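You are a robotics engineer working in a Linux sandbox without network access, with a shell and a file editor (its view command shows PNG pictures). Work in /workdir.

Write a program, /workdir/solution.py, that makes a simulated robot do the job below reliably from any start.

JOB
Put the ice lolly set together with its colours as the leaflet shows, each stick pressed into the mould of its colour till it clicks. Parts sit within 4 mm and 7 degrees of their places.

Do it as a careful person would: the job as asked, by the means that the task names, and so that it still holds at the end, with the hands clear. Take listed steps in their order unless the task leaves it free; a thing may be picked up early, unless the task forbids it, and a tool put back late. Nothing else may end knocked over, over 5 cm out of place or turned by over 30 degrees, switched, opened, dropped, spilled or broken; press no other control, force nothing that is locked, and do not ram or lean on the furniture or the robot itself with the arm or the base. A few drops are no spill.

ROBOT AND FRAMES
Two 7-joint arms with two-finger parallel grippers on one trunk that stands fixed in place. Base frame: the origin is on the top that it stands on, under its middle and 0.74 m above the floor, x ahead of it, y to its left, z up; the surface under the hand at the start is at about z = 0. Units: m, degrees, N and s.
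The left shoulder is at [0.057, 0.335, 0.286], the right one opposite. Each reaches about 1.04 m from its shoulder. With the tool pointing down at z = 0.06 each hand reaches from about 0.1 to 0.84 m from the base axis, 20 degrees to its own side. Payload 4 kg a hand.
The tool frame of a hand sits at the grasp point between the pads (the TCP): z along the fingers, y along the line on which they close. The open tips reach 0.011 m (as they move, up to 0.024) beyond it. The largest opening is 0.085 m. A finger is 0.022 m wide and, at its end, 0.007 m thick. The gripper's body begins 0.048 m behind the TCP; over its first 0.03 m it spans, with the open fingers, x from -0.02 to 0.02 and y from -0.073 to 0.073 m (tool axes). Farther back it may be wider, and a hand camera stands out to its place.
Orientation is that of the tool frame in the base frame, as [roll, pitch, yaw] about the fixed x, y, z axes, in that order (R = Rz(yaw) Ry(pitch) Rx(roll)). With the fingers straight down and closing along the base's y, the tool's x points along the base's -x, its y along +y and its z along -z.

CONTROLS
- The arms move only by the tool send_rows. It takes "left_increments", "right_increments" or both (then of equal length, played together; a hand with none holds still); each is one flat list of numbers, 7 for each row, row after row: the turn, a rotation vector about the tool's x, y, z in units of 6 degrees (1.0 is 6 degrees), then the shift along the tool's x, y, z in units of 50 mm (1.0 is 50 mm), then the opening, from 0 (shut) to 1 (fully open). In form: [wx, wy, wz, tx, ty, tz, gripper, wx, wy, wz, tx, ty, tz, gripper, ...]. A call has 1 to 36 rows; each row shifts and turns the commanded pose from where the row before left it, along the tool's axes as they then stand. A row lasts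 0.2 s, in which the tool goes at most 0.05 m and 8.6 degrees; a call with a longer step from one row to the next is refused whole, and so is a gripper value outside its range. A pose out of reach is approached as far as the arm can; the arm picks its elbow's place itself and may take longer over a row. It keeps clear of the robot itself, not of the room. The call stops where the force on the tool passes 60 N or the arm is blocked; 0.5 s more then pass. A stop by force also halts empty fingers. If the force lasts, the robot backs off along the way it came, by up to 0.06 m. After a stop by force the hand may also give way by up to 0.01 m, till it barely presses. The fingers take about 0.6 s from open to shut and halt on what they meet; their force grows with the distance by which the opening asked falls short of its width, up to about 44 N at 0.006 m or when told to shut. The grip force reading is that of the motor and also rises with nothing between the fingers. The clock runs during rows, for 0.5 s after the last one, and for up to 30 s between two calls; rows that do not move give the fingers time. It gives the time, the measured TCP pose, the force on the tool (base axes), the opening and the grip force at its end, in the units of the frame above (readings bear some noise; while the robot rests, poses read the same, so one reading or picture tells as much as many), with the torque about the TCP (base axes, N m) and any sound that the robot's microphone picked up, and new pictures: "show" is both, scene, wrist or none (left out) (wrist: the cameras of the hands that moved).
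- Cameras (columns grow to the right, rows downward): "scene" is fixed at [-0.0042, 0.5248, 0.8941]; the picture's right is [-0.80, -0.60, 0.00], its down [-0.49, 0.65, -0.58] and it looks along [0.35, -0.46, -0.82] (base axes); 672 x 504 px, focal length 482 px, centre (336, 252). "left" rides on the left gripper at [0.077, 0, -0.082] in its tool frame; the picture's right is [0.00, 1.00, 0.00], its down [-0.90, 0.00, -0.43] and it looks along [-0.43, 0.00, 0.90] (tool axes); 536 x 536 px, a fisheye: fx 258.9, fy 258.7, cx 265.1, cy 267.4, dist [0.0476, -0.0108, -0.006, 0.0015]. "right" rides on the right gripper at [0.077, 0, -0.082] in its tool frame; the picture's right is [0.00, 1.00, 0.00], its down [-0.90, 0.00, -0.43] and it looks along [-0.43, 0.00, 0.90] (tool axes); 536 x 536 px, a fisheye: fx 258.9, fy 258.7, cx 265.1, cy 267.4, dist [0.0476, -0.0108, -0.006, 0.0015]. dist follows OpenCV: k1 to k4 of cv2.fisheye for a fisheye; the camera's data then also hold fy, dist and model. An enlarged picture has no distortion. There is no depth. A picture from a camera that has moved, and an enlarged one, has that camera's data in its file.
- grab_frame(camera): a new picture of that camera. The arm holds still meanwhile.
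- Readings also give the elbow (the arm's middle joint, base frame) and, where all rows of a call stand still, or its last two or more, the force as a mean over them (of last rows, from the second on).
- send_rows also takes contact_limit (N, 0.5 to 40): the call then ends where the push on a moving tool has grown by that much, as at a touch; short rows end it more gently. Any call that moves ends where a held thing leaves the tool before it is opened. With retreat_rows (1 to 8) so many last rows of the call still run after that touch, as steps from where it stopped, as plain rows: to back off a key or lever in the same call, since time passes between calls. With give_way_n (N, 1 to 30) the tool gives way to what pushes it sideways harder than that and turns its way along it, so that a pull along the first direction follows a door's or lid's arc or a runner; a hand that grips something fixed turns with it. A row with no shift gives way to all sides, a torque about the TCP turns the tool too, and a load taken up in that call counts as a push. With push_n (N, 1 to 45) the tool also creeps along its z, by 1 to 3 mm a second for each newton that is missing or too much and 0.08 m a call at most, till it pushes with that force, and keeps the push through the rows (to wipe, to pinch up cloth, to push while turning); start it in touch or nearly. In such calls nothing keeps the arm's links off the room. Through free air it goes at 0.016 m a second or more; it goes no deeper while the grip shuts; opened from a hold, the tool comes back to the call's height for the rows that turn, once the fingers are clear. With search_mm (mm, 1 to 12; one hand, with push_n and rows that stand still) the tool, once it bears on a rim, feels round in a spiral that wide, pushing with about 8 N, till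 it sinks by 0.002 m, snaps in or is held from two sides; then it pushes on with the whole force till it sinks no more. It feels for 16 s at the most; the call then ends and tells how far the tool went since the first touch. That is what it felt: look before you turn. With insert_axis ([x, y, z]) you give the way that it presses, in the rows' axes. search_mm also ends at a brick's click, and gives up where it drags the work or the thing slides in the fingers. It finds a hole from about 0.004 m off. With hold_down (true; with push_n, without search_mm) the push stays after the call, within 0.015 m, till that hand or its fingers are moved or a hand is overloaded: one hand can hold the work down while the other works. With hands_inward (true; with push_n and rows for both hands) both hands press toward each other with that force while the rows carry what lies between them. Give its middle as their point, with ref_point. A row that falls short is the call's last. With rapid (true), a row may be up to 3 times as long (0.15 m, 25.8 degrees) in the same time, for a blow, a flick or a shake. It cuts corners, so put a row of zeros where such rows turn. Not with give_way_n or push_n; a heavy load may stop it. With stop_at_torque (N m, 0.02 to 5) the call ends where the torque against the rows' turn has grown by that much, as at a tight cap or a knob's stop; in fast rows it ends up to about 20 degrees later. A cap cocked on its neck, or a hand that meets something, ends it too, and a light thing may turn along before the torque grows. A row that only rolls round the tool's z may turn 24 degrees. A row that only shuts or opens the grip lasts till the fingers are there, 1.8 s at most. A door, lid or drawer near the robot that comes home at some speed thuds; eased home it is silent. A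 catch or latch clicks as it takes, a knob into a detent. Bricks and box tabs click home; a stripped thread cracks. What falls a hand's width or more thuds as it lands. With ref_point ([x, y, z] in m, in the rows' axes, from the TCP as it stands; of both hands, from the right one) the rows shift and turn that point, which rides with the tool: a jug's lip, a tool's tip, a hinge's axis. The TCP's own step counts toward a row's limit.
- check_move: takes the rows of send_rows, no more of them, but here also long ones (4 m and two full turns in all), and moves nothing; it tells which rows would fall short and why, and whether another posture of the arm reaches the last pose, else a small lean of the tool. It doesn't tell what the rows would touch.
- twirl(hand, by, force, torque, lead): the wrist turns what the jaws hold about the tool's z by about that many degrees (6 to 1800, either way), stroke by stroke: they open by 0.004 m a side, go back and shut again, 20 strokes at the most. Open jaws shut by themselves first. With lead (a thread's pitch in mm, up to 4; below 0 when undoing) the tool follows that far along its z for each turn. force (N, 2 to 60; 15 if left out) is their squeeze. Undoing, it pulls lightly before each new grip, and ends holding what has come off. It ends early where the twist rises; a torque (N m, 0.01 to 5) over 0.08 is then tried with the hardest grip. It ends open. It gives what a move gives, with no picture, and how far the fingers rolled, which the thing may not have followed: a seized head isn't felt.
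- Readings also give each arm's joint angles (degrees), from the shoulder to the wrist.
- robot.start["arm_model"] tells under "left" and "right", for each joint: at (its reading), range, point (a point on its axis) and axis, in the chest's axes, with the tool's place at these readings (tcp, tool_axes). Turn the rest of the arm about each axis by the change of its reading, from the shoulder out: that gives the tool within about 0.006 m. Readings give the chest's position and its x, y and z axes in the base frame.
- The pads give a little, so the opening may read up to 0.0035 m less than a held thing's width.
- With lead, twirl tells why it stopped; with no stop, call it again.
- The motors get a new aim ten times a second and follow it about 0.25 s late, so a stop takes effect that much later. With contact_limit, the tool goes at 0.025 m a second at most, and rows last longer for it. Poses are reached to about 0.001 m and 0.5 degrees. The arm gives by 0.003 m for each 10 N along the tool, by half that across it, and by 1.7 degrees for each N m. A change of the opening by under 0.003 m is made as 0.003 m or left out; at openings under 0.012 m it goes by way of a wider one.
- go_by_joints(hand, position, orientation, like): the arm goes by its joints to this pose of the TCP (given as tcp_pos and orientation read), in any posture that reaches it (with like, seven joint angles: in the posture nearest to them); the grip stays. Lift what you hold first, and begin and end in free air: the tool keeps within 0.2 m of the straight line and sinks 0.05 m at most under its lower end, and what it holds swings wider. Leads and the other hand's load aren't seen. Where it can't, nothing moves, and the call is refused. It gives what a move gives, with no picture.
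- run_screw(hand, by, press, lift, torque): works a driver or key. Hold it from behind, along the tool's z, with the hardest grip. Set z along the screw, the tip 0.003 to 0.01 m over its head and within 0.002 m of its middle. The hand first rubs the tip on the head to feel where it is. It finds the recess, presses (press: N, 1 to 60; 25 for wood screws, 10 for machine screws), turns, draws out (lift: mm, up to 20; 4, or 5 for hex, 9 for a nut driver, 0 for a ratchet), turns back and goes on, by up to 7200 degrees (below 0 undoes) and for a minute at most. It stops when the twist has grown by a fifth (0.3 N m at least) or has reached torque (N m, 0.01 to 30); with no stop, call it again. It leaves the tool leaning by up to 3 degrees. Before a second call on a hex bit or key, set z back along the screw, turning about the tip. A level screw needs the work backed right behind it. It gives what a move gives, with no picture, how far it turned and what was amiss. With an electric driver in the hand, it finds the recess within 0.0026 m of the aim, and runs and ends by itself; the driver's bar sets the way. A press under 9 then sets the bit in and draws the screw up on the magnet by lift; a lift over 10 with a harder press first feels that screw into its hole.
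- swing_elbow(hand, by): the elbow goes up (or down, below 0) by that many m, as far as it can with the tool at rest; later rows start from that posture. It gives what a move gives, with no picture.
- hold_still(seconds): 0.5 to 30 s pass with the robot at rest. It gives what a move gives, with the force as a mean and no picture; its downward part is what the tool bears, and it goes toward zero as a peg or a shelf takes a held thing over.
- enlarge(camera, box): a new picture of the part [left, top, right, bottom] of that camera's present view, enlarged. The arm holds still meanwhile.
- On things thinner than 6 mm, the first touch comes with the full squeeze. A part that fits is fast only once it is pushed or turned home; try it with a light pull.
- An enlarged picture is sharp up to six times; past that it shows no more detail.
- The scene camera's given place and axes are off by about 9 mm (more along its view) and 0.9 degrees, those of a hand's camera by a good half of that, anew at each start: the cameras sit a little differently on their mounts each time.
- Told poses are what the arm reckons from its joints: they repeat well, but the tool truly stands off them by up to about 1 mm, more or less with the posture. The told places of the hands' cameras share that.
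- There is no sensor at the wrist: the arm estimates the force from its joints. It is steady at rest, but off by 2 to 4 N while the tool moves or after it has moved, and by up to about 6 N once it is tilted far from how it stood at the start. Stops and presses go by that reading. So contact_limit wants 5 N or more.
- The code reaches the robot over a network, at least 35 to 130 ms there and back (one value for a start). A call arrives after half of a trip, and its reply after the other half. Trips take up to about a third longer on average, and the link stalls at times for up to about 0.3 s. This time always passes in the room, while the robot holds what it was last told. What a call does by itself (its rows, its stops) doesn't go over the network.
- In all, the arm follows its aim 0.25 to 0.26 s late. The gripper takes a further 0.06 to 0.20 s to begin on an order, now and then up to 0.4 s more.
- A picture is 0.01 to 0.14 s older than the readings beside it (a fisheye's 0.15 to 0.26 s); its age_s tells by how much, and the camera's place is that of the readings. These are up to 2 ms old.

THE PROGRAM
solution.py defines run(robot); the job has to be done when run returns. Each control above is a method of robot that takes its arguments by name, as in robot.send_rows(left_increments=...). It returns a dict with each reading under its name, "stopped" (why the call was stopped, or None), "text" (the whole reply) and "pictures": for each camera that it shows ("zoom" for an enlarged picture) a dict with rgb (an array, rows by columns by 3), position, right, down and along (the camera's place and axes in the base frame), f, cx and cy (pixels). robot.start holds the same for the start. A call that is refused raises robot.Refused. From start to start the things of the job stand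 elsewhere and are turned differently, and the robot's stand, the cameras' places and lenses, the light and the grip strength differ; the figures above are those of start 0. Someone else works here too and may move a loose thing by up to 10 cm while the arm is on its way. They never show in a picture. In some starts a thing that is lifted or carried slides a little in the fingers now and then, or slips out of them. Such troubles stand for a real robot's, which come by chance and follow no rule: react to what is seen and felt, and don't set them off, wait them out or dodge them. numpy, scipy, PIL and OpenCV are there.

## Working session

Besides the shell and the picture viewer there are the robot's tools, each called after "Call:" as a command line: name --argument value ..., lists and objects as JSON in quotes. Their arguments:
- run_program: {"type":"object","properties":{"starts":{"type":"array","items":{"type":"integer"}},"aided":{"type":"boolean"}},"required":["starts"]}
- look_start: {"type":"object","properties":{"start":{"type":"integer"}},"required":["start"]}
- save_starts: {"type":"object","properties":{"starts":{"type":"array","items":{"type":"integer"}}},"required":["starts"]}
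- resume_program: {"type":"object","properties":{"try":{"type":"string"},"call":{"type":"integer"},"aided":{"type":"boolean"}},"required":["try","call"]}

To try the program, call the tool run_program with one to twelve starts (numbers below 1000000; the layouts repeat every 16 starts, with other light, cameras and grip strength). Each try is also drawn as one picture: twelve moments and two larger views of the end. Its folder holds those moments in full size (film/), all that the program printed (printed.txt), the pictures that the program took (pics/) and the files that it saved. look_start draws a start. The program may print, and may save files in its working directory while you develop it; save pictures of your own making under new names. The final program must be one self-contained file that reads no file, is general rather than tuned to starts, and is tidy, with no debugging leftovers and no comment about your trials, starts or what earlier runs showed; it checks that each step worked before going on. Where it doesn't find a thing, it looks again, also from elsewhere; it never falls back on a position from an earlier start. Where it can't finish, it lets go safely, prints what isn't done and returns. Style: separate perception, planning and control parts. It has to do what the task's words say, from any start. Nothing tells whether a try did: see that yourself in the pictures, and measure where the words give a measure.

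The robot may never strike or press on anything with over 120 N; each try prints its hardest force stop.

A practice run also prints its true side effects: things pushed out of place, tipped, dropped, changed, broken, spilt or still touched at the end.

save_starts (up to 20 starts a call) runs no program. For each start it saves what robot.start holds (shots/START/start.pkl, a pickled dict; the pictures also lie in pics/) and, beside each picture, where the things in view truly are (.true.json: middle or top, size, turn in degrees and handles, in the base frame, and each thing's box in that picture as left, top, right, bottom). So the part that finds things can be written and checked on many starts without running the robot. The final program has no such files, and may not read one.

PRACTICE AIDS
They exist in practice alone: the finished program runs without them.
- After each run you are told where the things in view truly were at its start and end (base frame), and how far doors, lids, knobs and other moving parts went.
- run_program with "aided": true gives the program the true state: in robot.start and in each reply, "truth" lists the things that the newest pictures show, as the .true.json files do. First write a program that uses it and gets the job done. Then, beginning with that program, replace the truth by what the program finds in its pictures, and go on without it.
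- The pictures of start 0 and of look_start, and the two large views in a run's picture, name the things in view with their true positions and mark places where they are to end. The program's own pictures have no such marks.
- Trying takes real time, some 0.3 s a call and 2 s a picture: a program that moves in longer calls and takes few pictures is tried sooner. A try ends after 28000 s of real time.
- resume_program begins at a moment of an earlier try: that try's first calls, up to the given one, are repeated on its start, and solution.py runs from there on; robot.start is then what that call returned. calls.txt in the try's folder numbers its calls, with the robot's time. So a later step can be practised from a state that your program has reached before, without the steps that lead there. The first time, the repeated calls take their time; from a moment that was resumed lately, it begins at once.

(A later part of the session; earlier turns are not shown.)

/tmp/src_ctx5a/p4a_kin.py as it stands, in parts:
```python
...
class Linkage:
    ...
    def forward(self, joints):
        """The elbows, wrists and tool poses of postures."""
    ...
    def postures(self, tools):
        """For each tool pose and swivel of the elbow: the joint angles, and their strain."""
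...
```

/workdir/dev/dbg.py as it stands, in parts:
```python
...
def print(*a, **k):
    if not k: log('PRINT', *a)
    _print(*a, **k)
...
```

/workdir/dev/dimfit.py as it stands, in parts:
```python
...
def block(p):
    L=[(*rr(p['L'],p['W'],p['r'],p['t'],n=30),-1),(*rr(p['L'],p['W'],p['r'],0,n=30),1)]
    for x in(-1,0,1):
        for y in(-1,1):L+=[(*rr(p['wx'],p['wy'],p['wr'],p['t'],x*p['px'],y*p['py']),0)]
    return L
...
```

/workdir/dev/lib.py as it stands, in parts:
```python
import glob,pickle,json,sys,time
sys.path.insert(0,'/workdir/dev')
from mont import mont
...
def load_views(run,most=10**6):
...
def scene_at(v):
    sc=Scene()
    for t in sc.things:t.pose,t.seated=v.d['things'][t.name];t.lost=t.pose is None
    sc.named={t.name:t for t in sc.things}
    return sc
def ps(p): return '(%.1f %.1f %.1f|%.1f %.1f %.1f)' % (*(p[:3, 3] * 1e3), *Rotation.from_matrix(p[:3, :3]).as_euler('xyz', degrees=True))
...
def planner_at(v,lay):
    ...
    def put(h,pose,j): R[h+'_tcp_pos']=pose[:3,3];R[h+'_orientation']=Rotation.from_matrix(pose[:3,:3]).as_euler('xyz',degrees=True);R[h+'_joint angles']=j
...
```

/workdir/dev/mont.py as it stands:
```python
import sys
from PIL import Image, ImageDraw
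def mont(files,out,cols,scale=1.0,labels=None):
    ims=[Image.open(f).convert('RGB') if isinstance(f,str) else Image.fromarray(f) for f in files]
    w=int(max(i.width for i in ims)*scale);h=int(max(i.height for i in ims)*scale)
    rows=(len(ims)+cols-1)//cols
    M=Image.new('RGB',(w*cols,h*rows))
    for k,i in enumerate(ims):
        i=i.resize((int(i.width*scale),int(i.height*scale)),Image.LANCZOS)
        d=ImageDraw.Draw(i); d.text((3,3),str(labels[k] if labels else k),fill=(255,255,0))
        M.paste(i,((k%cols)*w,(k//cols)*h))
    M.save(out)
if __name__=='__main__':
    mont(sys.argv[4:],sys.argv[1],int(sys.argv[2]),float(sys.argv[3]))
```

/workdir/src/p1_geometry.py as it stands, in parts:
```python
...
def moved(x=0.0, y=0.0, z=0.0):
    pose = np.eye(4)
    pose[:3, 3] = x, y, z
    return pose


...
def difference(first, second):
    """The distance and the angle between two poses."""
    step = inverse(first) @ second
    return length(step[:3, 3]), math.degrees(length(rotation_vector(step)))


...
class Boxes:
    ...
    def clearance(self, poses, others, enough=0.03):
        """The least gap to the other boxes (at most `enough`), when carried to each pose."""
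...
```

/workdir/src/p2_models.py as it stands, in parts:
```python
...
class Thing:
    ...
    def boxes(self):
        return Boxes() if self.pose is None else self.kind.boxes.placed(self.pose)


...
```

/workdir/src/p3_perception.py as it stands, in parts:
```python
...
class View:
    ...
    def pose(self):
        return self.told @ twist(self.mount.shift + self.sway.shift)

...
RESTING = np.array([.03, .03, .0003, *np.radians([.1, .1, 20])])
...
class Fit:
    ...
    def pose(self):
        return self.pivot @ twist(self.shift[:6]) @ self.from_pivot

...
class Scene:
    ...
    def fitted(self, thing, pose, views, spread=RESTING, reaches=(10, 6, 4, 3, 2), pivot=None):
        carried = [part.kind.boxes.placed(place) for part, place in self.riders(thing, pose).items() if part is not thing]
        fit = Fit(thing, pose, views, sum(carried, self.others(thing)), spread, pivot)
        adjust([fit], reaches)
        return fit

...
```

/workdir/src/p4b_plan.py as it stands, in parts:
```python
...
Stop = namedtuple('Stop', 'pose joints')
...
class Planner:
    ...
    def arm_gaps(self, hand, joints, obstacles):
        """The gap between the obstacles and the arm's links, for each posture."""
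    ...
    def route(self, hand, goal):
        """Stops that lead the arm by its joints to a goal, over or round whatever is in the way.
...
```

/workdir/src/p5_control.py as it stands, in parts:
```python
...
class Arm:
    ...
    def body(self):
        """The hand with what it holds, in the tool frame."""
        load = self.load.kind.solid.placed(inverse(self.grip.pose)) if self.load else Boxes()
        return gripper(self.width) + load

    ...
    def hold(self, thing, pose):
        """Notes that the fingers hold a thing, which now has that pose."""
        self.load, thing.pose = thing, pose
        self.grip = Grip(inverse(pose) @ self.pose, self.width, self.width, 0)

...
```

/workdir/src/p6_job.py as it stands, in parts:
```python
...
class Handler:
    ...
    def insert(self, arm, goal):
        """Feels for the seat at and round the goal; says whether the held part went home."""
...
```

View /tmp/m.png

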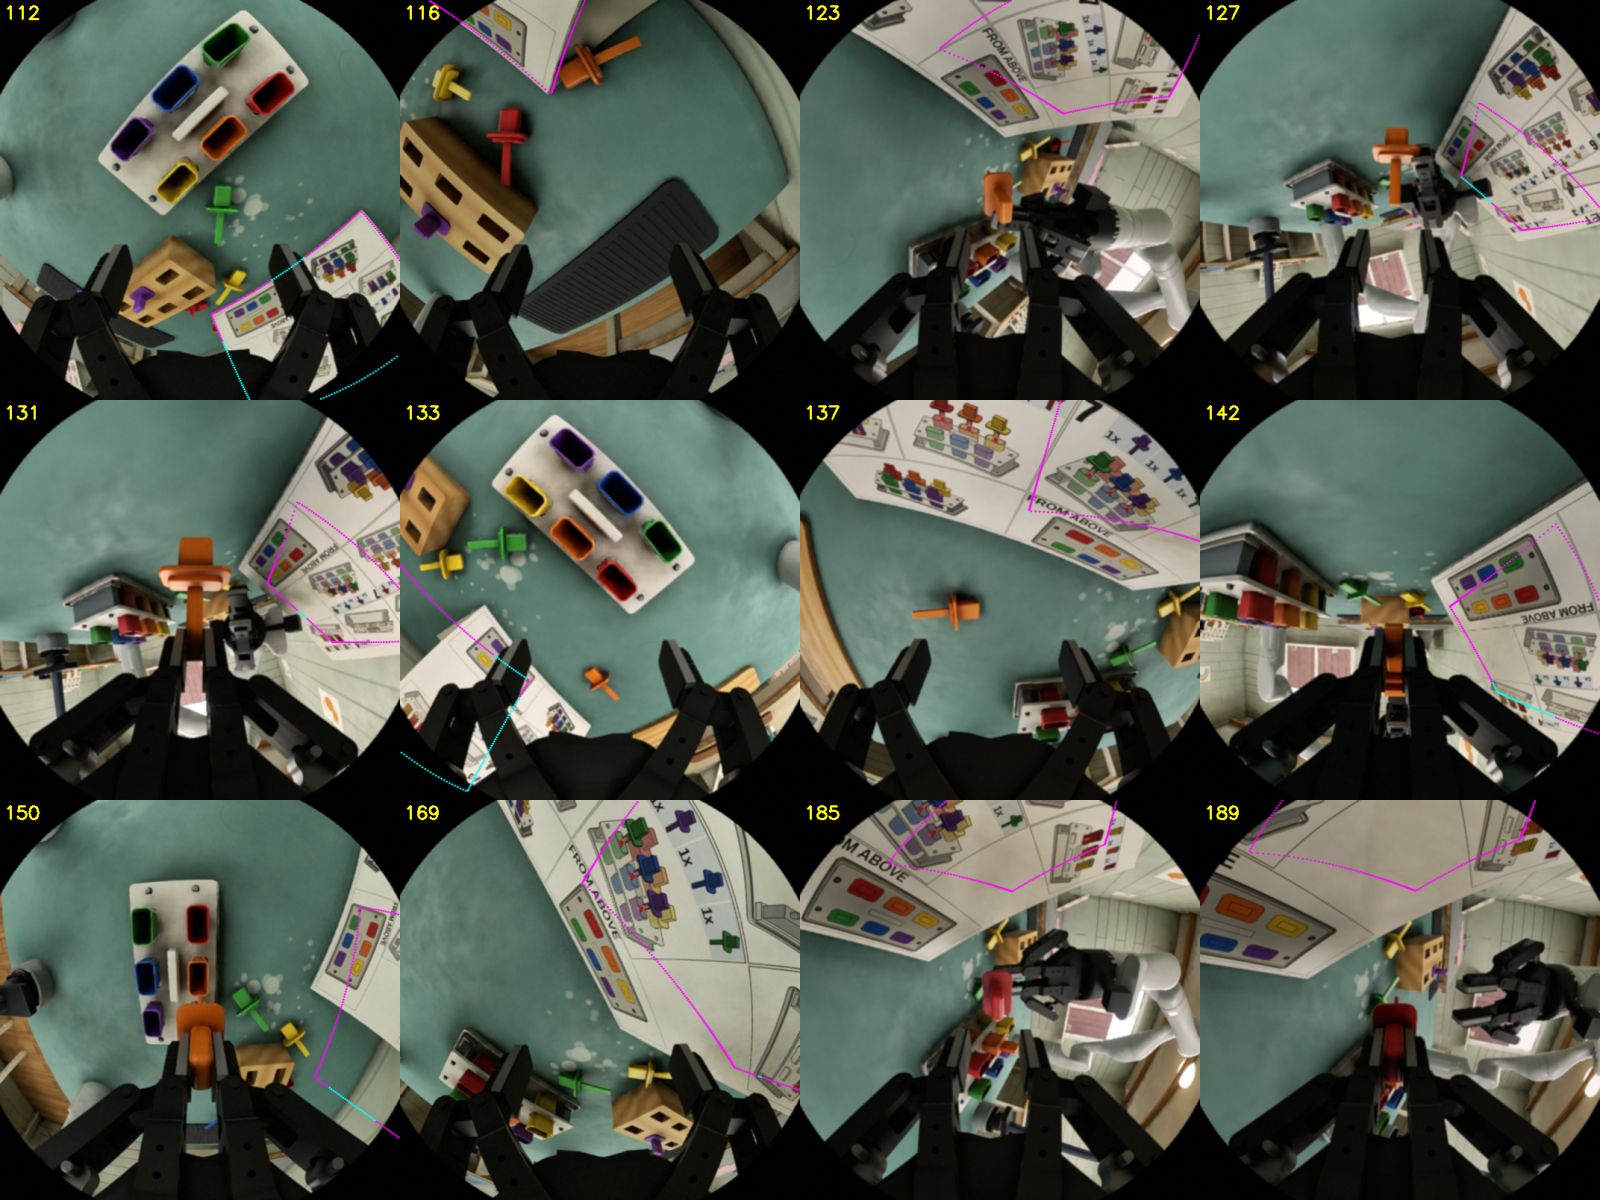

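```bash
cd /workdir && cat src/p4b_plan.py
```

```text
# A tool pose with the posture that reaches it.
Stop = namedtuple('Stop', 'pose joints')
# A way to hold a part: the tool's pose in the part's frame, the part's width between the pads,
# the opening with which the fingers come, and how much less it is liked.
Grip = namedtuple('Grip', 'pose width opening penalty')
# A hand at a part: `pose` is the part's, `stop` is where the hand waits before it goes in.
Visit = namedtuple('Visit', 'cost hand grip pose stop')
# A hand-over: the giver's stop, and the taker's visit to the part that is held there.
Handover = namedtuple('Handover', 'cost stop taking')
# How a part gets to a goal: `picking` and `handover` are None where they are not needed.
Transfer = namedtuple('Transfer', 'cost picking handover placing')
# How shut fingers draw a part along: from a stop down to the tool pose that touches it, then by a way.
Drag = namedtuple('Drag', 'cost hand stop touch way')

OTHER = {'left': 'right', 'right': 'left'}
SIDE = {'left': 1, 'right': -1}
BACK_OFF, PICK_LIFT, PLACE_LIFT, DRAG_LENGTH = 0.07, 0.08, 0.12, 0.06
RELEASE_SLACK, HANDOVER_SLACK = 0.008, 0.016
LINK_RADIUS = 0.052
# By how many degrees each joint strays from its straight way in the search for a way round.
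STRAYING = (25, 20, 10, 20, 20, 20, 20)
SHARED_REACH = np.array([.38, 0, 0])


def pointing_down(position, yaw, lean=0.0):
    return moved(*position) @ turned('z', yaw) @ turned('y', -lean) @ POINTING_DOWN


def sweeping(width, opening):
    """The room that the hand takes while its fingers move between a width and an opening."""
    return gripper(opening).placed(moved(z=finger_reach(width) - finger_reach(opening)))


def backing_off(grip):
    """The tool's poses in the part's frame as it leaves a grip."""
    return np.array([grip.pose @ moved(z=-back) for back in (0, BACK_OFF / 2, BACK_OFF)])


@functools.cache
def grips_of(kind):
    """All the ways to hold a part that leave the hand clear of it."""
    grips = []
    for pinch in kind.pinches:
        across = Z_AXIS if pinch.axis[2] == 0 else X_AXIS
        centred = framed(pinch.point, across, pinch.axis)
        for depth, slack, skew in itertools.product(pinch.depths, (.022, .011), pinch.skews):
            poses = np.array([centred @ turned('y', angle) @ turned('z', flip) @ turned('x', skew)
                              @ moved(z=depth - finger_reach(pinch.width))
                              for angle in range(0, 360, 15) for flip in (0, 180)])
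            clear = gripper(pinch.width + .005 + abs(skew) * .0004).clearance(poses, kind.solid) > .001
            penalty = pinch.penalty + (slack < .02) + (depth < pinch.depths[0]) + abs(skew) / 4
            grips += [Grip(pose, pinch.width, pinch.width + slack, penalty) for pose in poses[clear]]
    return grips


class Planner:
    """Chooses hands, grips, viewpoints and paths among the things as they were last seen."""

    def __init__(self, start, arms, things):
        self.arms, self.things = arms, things
        self.linkages = {hand: Linkage(start, hand) for hand in arms}
        self.parking = {hand: Stop(arm.pose, arm.joints) for hand, arm in arms.items()}
        self.chance = np.random.default_rng(0)

    def arm_boxes(self, hand, stop=None):
        """An arm at a stop, or as it stands."""
        arm, linkage = self.arms[hand], self.linkages[hand]
        tool, joints = stop or (arm.pose, arm.joints)
        elbow = linkage.forward(joints[None])[0][0]
        chain = [linkage.shoulder, elbow, *apply(tool, np.outer([-linkage.HAND, -.21], UP))]
        boxes = gripper(WIDEST if stop else arm.width).placed(tool)
        for first, last in zip(chain, chain[1:]):
            boxes += Boxes(framed((first + last) / 2, last - first, np.array([.1, 1, .01])),
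                           [.047, .047, length(last - first) / 2 + .04])
        return boxes

    def obstacles(self, but=None):
        return STAND + boxes_of(thing for thing in self.things if thing is not but)

    def with_other_parked(self, hand, but=None):
        return self.obstacles(but) + self.arm_boxes(OTHER[hand], self.parking[OTHER[hand]])

    def arm_gaps(self, hand, joints, obstacles):
        """The gap between the obstacles and the arm's links, for each posture."""
        linkage = self.linkages[hand]
        elbows, wrists, tools = linkage.forward(joints)
        flange = tools[:, :3, 3] - .2 * tools[:, :3, 2]
        points = ([linkage.shoulder + share * (elbows - linkage.shoulder) for share in (.45, .65, .85)]
                  + [elbows + share * (wrists - elbows) for share in (0, .25, .5, .75, 1)]
                  + [(wrists + flange) / 2, flange])
        points = np.stack(points, axis=1)
        return np.minimum(obstacles.distances(points).min((1, 2)), points[..., 2].min(1)) - LINK_RADIUS

    def rate(self, hand, strokes, body, obstacles, margin):
        """For strokes of tool poses: their cost, infinite where barred, and their first postures."""
        count, steps = strokes.shape[:2]
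        joints, strain = self.linkages[hand].postures(strokes.reshape(-1, 4, 4))
        joints, strain = joints.reshape(count, steps, -1, 7), strain.reshape(count, steps, -1).max(1)
        strain[np.abs(joints - joints[:, :1])[..., [3, 4, 5, 6]].max((1, 3)) > 50] = np.inf
        strain += np.abs(joints[:, 0] - self.arms[hand].joints).max(-1) / 500
        hand_gaps = np.zeros(count)
        reached = np.flatnonzero(np.isfinite(strain.min(1)))
        tools = strokes[reached].reshape(-1, 4, 4)
        hand_gaps[reached] = np.minimum(body.clearance(tools, obstacles),
                                        2 * body.lowest(tools)).reshape(-1, steps).min(1)
        strain[hand_gaps < margin] = np.inf
        costs, firsts = np.full(count, np.inf), np.zeros((count, 7))
        for swivel in np.argsort(strain, axis=1).T:
            open_ = np.flatnonzero(np.isinf(costs) & np.isfinite(strain[np.arange(count), swivel]))
            if not len(open_):
                break
            postures = joints[open_, :, swivel[open_]]
            gaps = self.arm_gaps(hand, postures.reshape(-1, 7), obstacles).reshape(-1, steps).min(1)
            crowding = 3 * np.exp(-hand_gaps[open_] / .005) + 2 * np.exp(-np.maximum(gaps, 0) / .02)
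            costs[open_] = np.where(gaps > .012, strain[open_, swivel[open_]] + crowding, np.inf)
            firsts[open_] = postures[:, 0]
        return costs, firsts

    def best_stop(self, hand, poses, extra=0.0, obstacles=None):
        """The best of several free-standing tool poses, or None."""
        poses = np.array(poses)
        costs, joints = self.rate(hand, poses[:, None], self.arms[hand].body(),
                                  obstacles or self.with_other_parked(hand), margin=.015)
        best = (costs + extra).argmin()
        return Stop(poses[best], joints[best]) if np.isfinite(costs[best]) else None

    def choose_parking(self, spread):
        """Folds each arm high up before its shoulder, turned outward by as much as there is room."""
        for hand, linkage in self.linkages.items():
            turns = SIDE[hand] * np.linspace(spread, 0, 4)
            poses = [moved(*linkage.shoulder[:2]) @ turned('z', turn) @ pointing_down((.3, 0, .4), 180)
                     for turn in turns]
            self.parking[hand] = (self.best_stop(hand, poses, np.arange(4) * .3, self.obstacles())
                                  or self.parking[hand])

    def viewpoint(self, hand, point, height, shunned=()):
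        """A stop from which the hand's camera sees a point from about a height, away from some places."""
        poses, extra = [], []
        toward = unit((self.linkages[hand].shoulder - point) * [1, 1, 0])
        for yaw, rise, nearer, aside, lean in itertools.product(
                range(0, 360, 45), (0, .07, .14), (-.08, 0, .08, .16, .24), (-.08, 0, .08), (0, .5)):
            eye = point * [1, 1, 0] + (height + rise) * UP + nearer * toward + aside * np.cross(UP, toward)
            pose = twist([*eye, *lean * np.cross(UP, toward)]) @ pointing_down((0, 0, 0), yaw) @ moved(*-CAMERA_PLACE)
            askance = angle_between(point - eye, pose[:3, :3] @ [-.2, 0, 1])
            if askance < 35 and all(length((eye - place)[:2]) > .09 for place in shunned):
                poses.append(pose)
                extra.append(12 * length(eye - point) + askance / 40 + lean)
        return self.best_stop(hand, poses, np.array(extra)) if poses else None

    def raised(self, hand, stop):
        """Stops above another, in much the same posture."""
        linkage = self.linkages[hand]
        toward = unit((linkage.shoulder - stop.pose[:3, 3]) * [1, 1, 0])
        poses = np.array([moved(*(rise * UP + nearer * toward)) @ stop.pose for rise, nearer
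                          in itertools.product((0, .06, .12, .2, .28), (0, .09, -.09)) if rise or nearer])
        joints, strain = linkage.postures(poses)
        change = np.abs(joints - stop.joints).max(-1)
        costs = np.where(change < 100, strain + change / 30, np.inf)
        return [Stop(pose, postures[cost.argmin()])
                for pose, postures, cost in zip(poses, joints, costs) if np.isfinite(cost.min())]

    def route(self, hand, goal):
        """Stops that lead the arm by its joints to a goal, over or round whatever is in the way.

        The quickest chain of stops is taken, and its legs are made dearer if they prove too tight.
        """
        arm, linkage = self.arms[hand], self.linkages[hand]
        body, ends = arm.body(), (Stop(arm.pose, arm.joints), goal)
        obstacles = self.obstacles(arm.load) + self.arm_boxes(OTHER[hand])

        def gaps(joints, tools):
            return np.minimum.reduce([body.clearance(tools, obstacles), body.lowest(tools),
                                      self.arm_gaps(hand, joints, obstacles)])

        end_gaps = [gaps(end.joints[None], end.pose[None])[0] for end in ends]

        def shortfall(first, last):
            shares = np.linspace(0, 1, 4 + int(np.abs(last.joints - first.joints).max() / 3))[:, None]
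            joints = first.joints + shares * (last.joints - first.joints)
            tools = linkage.forward(joints)[2]
            tools[:, :3, 3] += (1 - shares) * (first.pose[:3, 3] - tools[0, :3, 3])
            wanted = np.min([gap - .003 + .15 * length(tools[:, :3, 3] - end.pose[:3, 3])
                             for gap, end in zip(end_gaps, ends)], axis=0, initial=.025)
            return (wanted - gaps(joints, tools)).max(initial=0)

        strays = np.clip(np.linspace(arm.joints, goal.joints, 120) + self.chance.normal(0, STRAYING, (120, 7)),
                         *(linkage.limits + [15, -15]).T)
        tools = linkage.forward(strays)[2]
        clear = (gaps(strays, tools) > .028) & (body.lowest(tools) > .1)
        stops = [*ends, *self.raised(hand, ends[0]), *self.raised(hand, goal)]
        tolls = np.repeat([8, 30], [len(stops), clear.sum()])
        stops += map(Stop, tools[clear], strays[clear])
        postures = np.array([stop.joints for stop in stops])
        costs = np.abs(postures[:, None] - postures).max(-1) + tolls[:, None] + tolls
        shortfalls = {}
        while len(shortfalls) < 400:
            before, legs, here = dijkstra(costs, indices=1, return_predecessors=True)[1], [], 0
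            while here != 1:
                legs.append((here, before[here]))
                here = before[here]
            leg = next((leg for leg in (legs[-1], *legs) if leg not in shortfalls), None)
            if leg is None:
                if max(map(shortfalls.get, legs)) > .012:
                    break
                return [stop for first, last in legs for stop in self.straightened(hand, stops[first], stops[last])]
            shortfalls[leg] = shortfall(stops[leg[0]], stops[leg[1]])
            if shortfalls[leg] > 0:
                costs[[number for number in leg if number > 1]] += 8
                costs[leg[::-1]] += 100 + 1e5 * shortfalls[leg]
        raise Barred(f'there is no clear way for the {hand} arm')

    def straightened(self, hand, first, last):
        """The end of a leg, after as many stops along it as keep each piece fairly straight."""
        joints = np.linspace(first.joints, last.joints, 9)
        tools = self.linkages[hand].forward(joints)[2]
        places = tools[:, :3, 3]
        if (length(places - np.linspace(places[0], places[-1], 9)).max() < .15
                and places[:, 2].min() > places[[0, -1], 2].min() - .035):
            return [last]
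        middle = Stop(tools[4], joints[4])
        return self.straightened(hand, first, middle) + self.straightened(hand, middle, last)

    def visits(self, hand, thing, pose, grips, placing, margin=.002):
        """For each grip, the visit by which the hand picks the part at a pose or places it there."""
        tools = pose @ np.array([grip.pose for grip in grips])
        lean = angle_between(tools[:, :3, 2], -UP)
        lift, steepest = (PLACE_LIFT, 47) if placing else (PICK_LIFT, 62)
        along = [tools @ moved(z=-back) for back in (BACK_OFF, BACK_OFF / 2, BACK_OFF / 5)]
        above = [moved(z=rise) @ tools for rise in (lift, lift / 3)]
        strokes = np.stack((above + along if placing else along + above) + [tools], axis=1)
        obstacles = self.with_other_parked(hand, but=thing)
        sizes = [(grip.width, grip.width + RELEASE_SLACK if placing else grip.opening) for grip in grips]
        visits = [None] * len(grips)
        for size in set(sizes):
            chosen = [n for n, other in enumerate(sizes) if other == size and lean[n] < steepest]
            if chosen:
                rated = self.rate(hand, strokes[chosen], sweeping(*size), obstacles, margin)
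                for n, cost, joints in zip(chosen, *rated):
                    if np.isfinite(cost):
                        cost += (lean[n] / (20 if placing else 30)) ** 2 + grips[n].penalty / 2
                        visits[n] = Visit(cost, hand, grips[n], pose, Stop(strokes[n, 0], joints))
        return visits

    def still_works(self, hand, thing, pose, grip, placing):
        """Whether a planned visit can go ahead, now that the part is better seen."""
        return self.visits(hand, thing, pose, [grip], placing, margin=0.0)[0] is not None

    def stop_beside(self, hand, stop, pose):
        """A stop to the side of another, from which the camera sees past the held rack."""
        return self.best_stop(hand, [moved(*(aside * pose[:3, 1] + rise * UP)) @ stop.pose
                                     for aside in (-.2, .2) for rise in (0, .04)])

    @staticmethod
    def hands_fit(held, taken, margin):
        """Whether one hand can come to its grip on a part, and the other then leave its own."""
        return (sweeping(taken.width, taken.opening).clearance(backing_off(taken), gripper(held.width).placed(held.pose)).min() > margin
                and sweeping(held.width, held.width + HANDOVER_SLACK).clearance(
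                    backing_off(held), gripper(taken.width).placed(taken.pose)).min() > margin)

    def handover(self, thing, giver, held, taken):
        """Where a hand that holds a part by one grip can offer it for the other's grip, or None."""
        taker, first, second = OTHER[giver], held.pose[:3, 2], taken.pose[:3, 2]
        if not 55 < angle_between(first, second) < 140 or not self.hands_fit(held, taken, .006):
            return None
        way_in, way_out = backing_off(taken)[::-1], backing_off(held)
        taking, giving = sweeping(taken.width, taken.opening), sweeping(held.width, held.width + HANDOVER_SLACK)
        between = framed((held.pose[:3, 3] + taken.pose[:3, 3]) / 2, first + second, first - second)
        level = framed((0, 0, 0), -UP, -SIDE[giver] * Y_AXIS) @ inverse(between)
        turns = np.array([turned('z', yaw) @ turned('x', tilt) @ level
                          for yaw in (-50, -25, 0, 25, 50) for tilt in (-15, 0, 15)])
        places = np.array([moved(*place) for place in itertools.product(
            (.26, .38, .5), (-.24, -.12, 0, .12, .24), (.13, .17, .22))])
        poses = (places[:, None] @ turns).reshape(-1, 4, 4)
        obstacles = self.obstacles(but=thing)
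        load = thing.kind.solid.placed(inverse(held.pose))
        give, give_joints = self.rate(giver, poses[:, None] @ way_out[::2], giving + load, obstacles, .025)
        poses, give, give_joints = (array[np.isfinite(give)] for array in (poses, give, give_joints))
        if not len(poses):
            return None
        take, take_joints = self.rate(taker, poses[:, None] @ way_in[::2], taking, obstacles, .025)
        beneath = obstacles.distances(poses[:, :3, 3] * [1, 1, 0]).min(1)
        costs = give + take + 8 * poses[:, 2, 3] + np.exp(-beneath / .05)
        for best in np.argsort(costs)[:min(10, np.isfinite(costs).sum())]:
            stop = Stop(poses[best] @ held.pose, give_joints[best])
            if self.arm_gaps(taker, take_joints[best][None], self.arm_boxes(giver, stop))[0] > .04:
                waiting = Stop(poses[best] @ way_in[0], take_joints[best])
                return Handover(costs[best] / 2 + 2, stop, Visit(0.0, taker, taken, poses[best], waiting))
        return None

    def transfer(self, thing, goals, shunned=()):
        """The best way to bring a part to one of the goal poses, or None."""
        holder = next((arm for arm in self.arms.values() if arm.load is thing), None)
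        grips = grips_of(thing.kind) + ([holder.grip] if holder else [])
        placings = {hand: [min(filter(None, visits), key=lambda visit: visit.cost, default=None)
                           for visits in zip(*(self.visits(hand, thing, goal, grips, True) for goal in goals))]
                    for hand in self.arms}
        if holder:
            sources = [(0.0, holder.hand, len(grips) - 1, None)]
        else:
            sources = [(visit.cost + 2 * sum(hand == bad.hand and difference(visit.grip.pose, bad.grip.pose)[1] < 20
                                             for bad in shunned), hand, number, visit)
                       for hand in self.arms
                       for number, visit in enumerate(self.visits(hand, thing, thing.pose, grips, False)) if visit]
        plans = [Transfer(cost + placings[hand][number].cost, picking, None, placings[hand][number])
                 for cost, hand, number, picking in sources if placings[hand][number]]
        best = min(plans, key=lambda plan: plan.cost, default=None)
        pairs = sorted(((source[0] + placing.cost, source, placing) for source in sources
                        for placing in placings[OTHER[source[1]]] if placing), key=lambda pair: pair[0])
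        found = 0
        for cost, (_, hand, number, picking), placing in pairs[:1500]:
            if found == 4 or best and best.cost < cost + 3:
                break
            handover = self.handover(thing, hand, grips[number], placing.grip)
            found += handover is not None
            if handover and (best is None or cost + handover.cost < best.cost):
                best = Transfer(cost + handover.cost, picking, handover, placing)
        return best

    def clutter(self, table, but):
        """All that is known to stand on the table, and whatever else was seen there."""
        points = table.points[~table.bare]
        return self.obstacles(but) + Boxes([moved(*point) for point in points], np.full((len(points), 3), .01))

    @staticmethod
    def free_spots(table):
        return table.points[table.bare & (length(table.points - SHARED_REACH) < .42)][::3]

    def free_places(self, thing, rest, table):
        """Poses in which a part could be laid aside on bare table, best in reach of both hands."""
        spots = self.free_spots(table)
        outline_box = bounding([apply(rest, thing.kind.points)])
        poses = np.array([moved(*spot) @ turned('z', yaw) for spot in spots for yaw in range(0, 360, 45)])
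        room = outline_box.clearance(poses, self.clutter(table, thing), .05)
        merit = room - .1 * length(poses[:, :3, 3] - SHARED_REACH) - .03 * length(poses[:, :3, 3] - thing.core)
        places = []
        for best in np.argsort(-merit):
            if room[best] > .015 and all(distance > .08 or angle > 50 for distance, angle in
                                         (difference(poses[best], place) for place in places)):
                places.append(poses[best])
                if len(places) == 14:
                    break
        return [place @ rest @ twin for place in places for twin in (np.eye(4), HALF_TURN)]

    def drag(self, thing, table):
        """The best way to draw a hemmed-in part into the open, or None."""
        ways = np.array([DRAG_LENGTH * turned('z', yaw)[:3, 0] for yaw in range(0, 360, 20)])
        room = sum(thing.kind.solid.clearance(np.array([moved(*share * way) for way in ways]) @ thing.pose,
                                              self.clutter(table, thing), .04) for share in (.3, .6, 1))
        merit = room - .2 * length(thing.core + ways - SHARED_REACH)
        point = apply(thing.pose, np.array(thing.kind.pinches[0].point))
        touches = np.array([pointing_down(point, yaw, lean) @ moved(z=-finger_reach(0))
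                            for yaw in range(0, 360, 30) for lean in (0, -20, 20)])
        drags = []
        for hand, best in itertools.product(self.arms, np.argsort(-merit)[:5]):
            path = [moved(z=PICK_LIFT), moved(z=PICK_LIFT / 3), *(moved(*share * ways[best]) for share in (0, .5, 1))]
            strokes = np.array(path) @ touches[:, None]
            costs, joints = self.rate(hand, strokes, gripper(0), self.with_other_parked(hand, but=thing), .003)
            costs += angle_between(touches[:, :3, 2], -UP) / 20 - 100 * merit[best]
            drags += [Drag(costs[n], hand, Stop(strokes[n, 0], joints[n]), touches[n], ways[best])
                      for n in np.flatnonzero(np.isfinite(costs))]
        return min(drags, key=lambda drag: drag.cost, default=None)

    def shedding_stop(self, hand, table):
        """A stop over bare table from which the held part, lowered, has least far to tip."""
        arm, poses, extra = self.arms[hand], [], []
        body, core = arm.body(), apply(inverse(arm.grip.pose), arm.load.kind.core)
        spots = self.free_spots(table)
        room = np.minimum(self.clutter(table, arm.load).distances(spots + .02 * UP).min(1), .12)
        merit = room - .1 * length(spots - SHARED_REACH)
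        for yaw, lean in itertools.product(range(0, 360, 45), (0, -30, 30, -55, 55)):
            pose = pointing_down((0, 0, 0), yaw, lean)
            pose = moved(*-apply(pose, core)[:2], -body.lowest(pose[None])[0]) @ pose
            steady = arm.load.kind.at_rest(pose @ inverse(arm.grip.pose)) is not None
            for best in np.argsort(-merit)[:36:3]:
                poses.append(moved(*spots[best]) @ pose)
                extra.append((0 if steady else 60 * apply(pose, core)[2]) + abs(lean) / 60 - 40 * merit[best])
        strokes = np.array([moved(z=rise) for rise in (.1, .05, .01)]) @ np.array(poses)[:, None]
        costs, joints = self.rate(hand, strokes, body, self.with_other_parked(hand, but=arm.load), .008)
        best = (costs + extra).argmin()
        if np.isinf(costs[best]):
            raise Trouble(f'there is no room to set the {arm.load.name} down')
        return Stop(strokes[best, 0], joints[best])
```

```bash
cd /workdir && sed -n 439,462p runs/024_start34/calls.txt | cut -c1-100; grep -n "LEAFLET" src/p2_models.py; sed -n '/^# The leaflet/,/^$/p;/^LEAFLET_LEAN/,/^$/p' src/p2_models.py
```

```text
439 617.8 s grab_frame
440 625.2 s send_rows
441 633.0 s go_by_joints
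442 633.0 s grab_frame
443 633.2 s enlarge
444 635.6 s send_rows
445 636.5 s send_rows
446 636.5 s grab_frame
447 636.6 s enlarge
448 638.4 s send_rows
449 639.2 s send_rows
450 640.5 s send_rows
451 641.6 s send_rows
452 643.6 s send_rows
453 645.4 s go_by_joints
454 651.1 s go_by_joints
455 651.9 s send_rows
456 655.4 s go_by_joints
457 655.4 s grab_frame
458 655.6 s enlarge
459 656.3 s grab_frame
460 656.4 s enlarge
461 687.7 s go_by_joints
462 693.1 s go_by_joints
135:LEAFLET_WIDTH, LEAFLET_LENGTH, LEAFLET_LEAN = 0.42, 0.30, turned('x', -29.5)
136:LEAFLET_FACE = box((-LEAFLET_WIDTH / 2, LEAFLET_WIDTH / 2), (0, .002), (0, LEAFLET_LENGTH))
137:LEAFLET = Kind(
138:    'leaflet', LEAFLET_FACE.placed(LEAFLET_LEAN).corners(), apply(LEAFLET_LEAN, (0, 0, .04)), .016,
139:    boxes=LEAFLET_FACE.placed(LEAFLET_LEAN),
140:    backing=box((-.2, .2), (0, .07), (0, LEAFLET_LENGTH)).placed(LEAFLET_LEAN)
143:KEY_PATCHES = apply(LEAFLET_LEAN, [(x, 0, up) for up in (.0635, .028) for x in (.066, .1015, .137)])
# The leaflet's frame: at the middle of its lower edge, x to the reader's right, y away from them.
# It is a tent card with its back to the wall.
LEAFLET_WIDTH, LEAFLET_LENGTH, LEAFLET_LEAN = 0.42, 0.30, turned('x', -29.5)
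LEAFLET_FACE = box((-LEAFLET_WIDTH / 2, LEAFLET_WIDTH / 2), (0, .002), (0, LEAFLET_LENGTH))
LEAFLET = Kind(
    'leaflet', LEAFLET_FACE.placed(LEAFLET_LEAN).corners(), apply(LEAFLET_LEAN, (0, 0, .04)), .016,
    boxes=LEAFLET_FACE.placed(LEAFLET_LEAN),
    backing=box((-.2, .2), (0, .07), (0, LEAFLET_LENGTH)).placed(LEAFLET_LEAN)
    + box((-.2, .2), (.08, .17), (0, .14)) + box((-2, 2), (.21, 1), (0, 2)))
# The middles of the six colour patches in its picture from above: back row first, from the left.
KEY_PATCHES = apply(LEAFLET_LEAN, [(x, 0, up) for up in (.0635, .028) for x in (.066, .1015, .137)])
```

```bash
cd /workdir && cat > /tmp/rt.py <<'E'
import sys;sys.path.insert(0,'/workdir/dev')
from lib import *
V=load_views('024_start34',124)
v=V[120];S,P=planner_at(v,2)
arm=P.arms['right'];L=P.linkages['right']
st=S.named['orange stick'];print(ps(st.pose),ps(v.tool),v.d['joints'])
print('v121',ps(V[121].tool),V[121].d['joints'],ps(V[121].d['things']['orange stick'][0]))
tool=v.tool.copy();tool[:3,3]=[.6932,-.3165,.0304]
st.pose=moved(.7026,-.2845,.0166)@np.block([[Rotation.from_euler('xyz',[103.8,6.3,-107.5],degrees=True).as_matrix(),np.zeros((3,1))],[np.zeros((1,3)),1]])
def near(pose,j0):
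    J,strain=L.postures(pose[None]);k=np.abs(J[0]-j0).max(-1).argmin();return J[0,k]
j=near(tool,v.d['joints']['right']);P.put('right',tool,j);arm.readings['right_gripper_width']=.0108;arm.hold(st,st.pose)
lf=S.leaflet.boxes()
def rep(tag,j,T): print(tag,ps(T),'hand gap %.1f arm gap %.1f'%(arm.body().clearance(T[None],lf)[0]*1e3,P.arm_gaps('right',j[None],lf)[0]*1e3))
rep('pick',j,tool)
tool=moved(z=.08)@tool;j=near(tool,j);P.put('right',tool,j);rep('lift',j,tool)
goal=Stop(V[121].tool,V[121].d['joints']['right'])
for seed in range(4):
    P.chance=np.random.default_rng(seed)
    way=P.route('right',goal);j0=j
    for s in way:
        J=np.linspace(j0,s.joints,40);T=L.forward(J)[2]
        g=arm.body().clearance(T,lf);a=P.arm_gaps('right',J,lf)
        print(seed,'leg to',ps(s.pose),s.joints,'max joint %.0f'%np.abs(s.joints-j0).max(),'hand %.1f at %d arm %.1f at %d'%(g.min()*1e3,g.argmin(),a.min()*1e3,a.argmin()));j0=s.joints
print(ps(S.leaflet.pose));print(lf.poses[:,:3,3],lf.halves)
E
python /tmp/rt.py; sed -n '/^class Boxes/,/^def box/p' src/p1_geometry.py; sed -n '/^class Thing/,/^$/p;/def boxes/,/^$/p' src/p2_models.py
```

```text
(702.8 -284.1 16.6|103.7 5.2 -107.7) (690.4 -327.1 63.6|-179.5 19.8 -103.9) {'left': array([-61.4,  -1.9,  -0.9,  91.3,  -0.1,  90.6,   0.4]), 'right': array([-10.5,  55.5,  -2.4,  67.3, -21.3,  56.9, -83.1])}
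v121 (487.0 97.3 127.9|127.9 -0.1 -179.9) {'left': array([-13.7,  39.6,   0.3, 101.6, -55.3,  68.9,  33.7]), 'right': array([  22.2,   45. ,   -1.3,  102.8,  -84.2,   46.1, -132.5])} (513.3 116.1 112.0|50.8 -12.0 -170.1)
pick (693.2 -316.5 30.4|-179.5 19.8 -103.9) hand gap -4.3 arm gap 84.6
lift (693.2 -316.5 110.4|-179.5 19.8 -103.9) hand gap -12.6 arm gap 111.4
0 leg to (693.2 -316.5 230.4|-179.5 19.8 -103.9) [ -8.2  46.   -0.   54.4 -20.1  77.8 -91.8] max joint 16 hand -13.8 at 1 arm 111.4 at 0
0 leg to (487.0 97.3 127.9|127.9 -0.1 -179.9) [  22.2   45.    -1.3  102.8  -84.2   46.1 -132.5] max joint 64 hand 17.6 at 1 arm 124.3 at 10
1 leg to (693.2 -316.5 230.4|-179.5 19.8 -103.9) [ -8.2  46.   -0.   54.4 -20.1  77.8 -91.8] max joint 16 hand -13.8 at 1 arm 111.4 at 0
1 leg to (487.0 97.3 127.9|127.9 -0.1 -179.9) [  22.2   45.    -1.3  102.8  -84.2   46.1 -132.5] max joint 64 hand 17.6 at 1 arm 124.3 at 10
2 leg to (693.2 -316.5 230.4|-179.5 19.8 -103.9) [ -8.2  46.   -0.   54.4 -20.1  77.8 -91.8] max joint 16 hand -13.8 at 1 arm 111.4 at 0
2 leg to (487.0 97.3 127.9|127.9 -0.1 -179.9) [  22.2   45.    -1.3  102.8  -84.2   46.1 -132.5] max joint 64 hand 17.6 at 1 arm 124.3 at 10
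3 leg to (693.2 -316.5 230.4|-179.5 19.8 -103.9) [ -8.2  46.   -0.   54.4 -20.1  77.8 -91.8] max joint 16 hand -13.8 at 1 arm 111.4 at 0
3 leg to (487.0 97.3 127.9|127.9 -0.1 -179.9) [  22.2   45.    -1.3  102.8  -84.2   46.1 -132.5] max joint 64 hand 17.6 at 1 arm 124.3 at 10
(649.8 -63.1 1.3|0.1 0.1 -90.3)
[[ 0.7 -0.1  0.1]
 [ 0.8 -0.1  0.1]
 [ 0.8 -0.1  0.1]
 [ 1.3 -0.1  1. ]] [[0.2 0.  0.1]
 [0.2 0.  0.1]
 [0.2 0.  0.1]
 [2.  0.4 1. ]]
class Boxes:
    """A set of oriented boxes."""

    def __init__(self, poses=(), halves=()):
        self.poses = np.reshape(poses, (-1, 4, 4))
        self.halves = np.reshape(halves, (-1, 3))

    def __add__(self, other):
        return Boxes(np.concatenate([self.poses, other.poses]),
                     np.concatenate([self.halves, other.halves]))

    def placed(self, pose):
        return Boxes(pose @ self.poses, self.halves)

    def corners(self):
        return [apply(pose, CORNERS * half) for pose, half in zip(self.poses, self.halves)]

    def local(self, points):
        """Each point in the axes of each box."""
        axes = self.poses[:, :3, :3]
        turned_points = points @ axes.transpose(1, 0, 2).reshape(3, -1)
        return (turned_points.reshape(*points.shape[:-1], len(axes), 3)
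                - np.einsum('kj,kji->ki', self.poses[:, :3, 3], axes))

    def distances(self, points):
        """The distance of each point to each box."""
        return length(np.maximum(np.abs(self.local(points)) - self.halves, 0.0))

    def lowest(self, poses):
        """The height of the lowest corner, with the boxes carried to each of the poses."""
        rows = np.einsum('mj,nji->mni', poses[:, 2], self.poses)
        return (rows[..., 3] - (np.abs(rows[..., :3]) * self.halves).sum(-1)).min(1)

    def clearance(self, poses, others, enough=0.03):
        """The least gap to the other boxes (at most `enough`), when carried to each pose."""
        gaps = np.full(len(poses), enough)
        if not len(others.poses):
            return gaps
        carried = poses[:, None] @ self.poses
        rough = others.distances(carried[..., :3, 3]) - length(self.halves)[:, None]
        at, mine, theirs = np.nonzero(rough < enough)
        np.minimum.at(gaps, at, separation(carried[at, mine], self.halves[mine],
                                           others.poses[theirs], others.halves[theirs]))
        return gaps


def box(xs, ys, zs):
class Thing:
    """A thing in the room. Its pose is None until it is found; its seat is relative to the base."""

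    def boxes(self):
        return Boxes() if self.pose is None else self.kind.boxes.placed(self.pose)

def boxes_of(things):
    return sum((thing.boxes() for thing in things), Boxes())
```

```bash
cd /workdir && cat > dev/stays.py <<'E'
# stays.py RUN... : does the leaflet / block still stand where it was surveyed, in the last views that show it well?
import sys;sys.path.insert(0,'/workdir/dev')
from lib import *
import os
for run in sys.argv[1:]:
  for d in sorted(glob.glob(f'/workdir/runs/{run}*')):
    name=os.path.basename(d)
    if not os.path.exists(d+'/views.pkl'): continue
    V=load_views(name);out=[]
    first=next(v for v in V[13:] if v.d['things']['leaflet'][0] is not None and v.d['things']['draining block'][0] is not None)
    for what in ('leaflet','draining block'):
        pose=first.d['things'][what][0];got=[]
        for v in V[:0:-1]:
            if v.grain>1.2: continue
            sc=scene_at(v);t=sc.named[what];t.pose=pose
            if what=='leaflet' and (v.pose[:3,3]-pose[:3,3])@pose[:3,1]>-.15: continue
            f=sc.fitted(t,pose,[v],RESTING,(8,5,3,2))
            if len(f.misses)>50 and f.shown>.12: got.append((v.no,f.quality,difference(f.pose,pose)[0]*1e3))
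            if len(got)==5: break
        best=max(got,key=lambda g:g[1]) if got else (0,0,0)
        out.append('%s v%d/%d q%.2f d%.0f'%(what[-5:],best[0],len(V)-1,best[1],best[2]))
    print(name,*out,flush=True)
E
(OMP_NUM_THREADS=1 timeout 560 python dev/stays.py 018 019 020 > /tmp/a.txt 2>&1 & OMP_NUM_THREADS=1 timeout 560 python dev/stays.py 023 024 > /tmp/b.txt 2>&1; wait); cat /tmp/a.txt /tmp/b.txt
```

```text
018_start0 aflet v217/232 q0.81 d0 block v232/232 q0.86 d0
018_start1 aflet v223/225 q0.79 d2 block v224/225 q0.87 d2
018_start10 aflet v262/264 q0.79 d3 block v230/264 q0.87 d1
018_start11 aflet v88/235 q0.83 d1 block v215/235 q0.91 d2
018_start14 aflet v21/225 q0.80 d4 block v205/225 q0.91 d1
018_start2 aflet v227/229 q0.81 d5 block v229/229 q0.91 d2
018_start3 aflet v212/214 q0.81 d3 block v214/214 q0.89 d3
018_start7 aflet v265/277 q0.78 d3 block v270/277 q0.95 d1
Traceback (most recent call last):
  File "/workdir/dev/stays.py", line 10, in <module>
    first=next(v for v in V[13:] if v.d['things']['leaflet'][0] is not None and v.d['things']['draining block'][0] is not None)
StopIteration
023_start34 aflet v256/279 q0.80 d1 block v271/279 q0.89 d1bash:  9638 Killed                     OMP_NUM_THREADS=1 timeout 560 python dev/stays.py 023 024 > /tmp/b.txt 2>&1
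```

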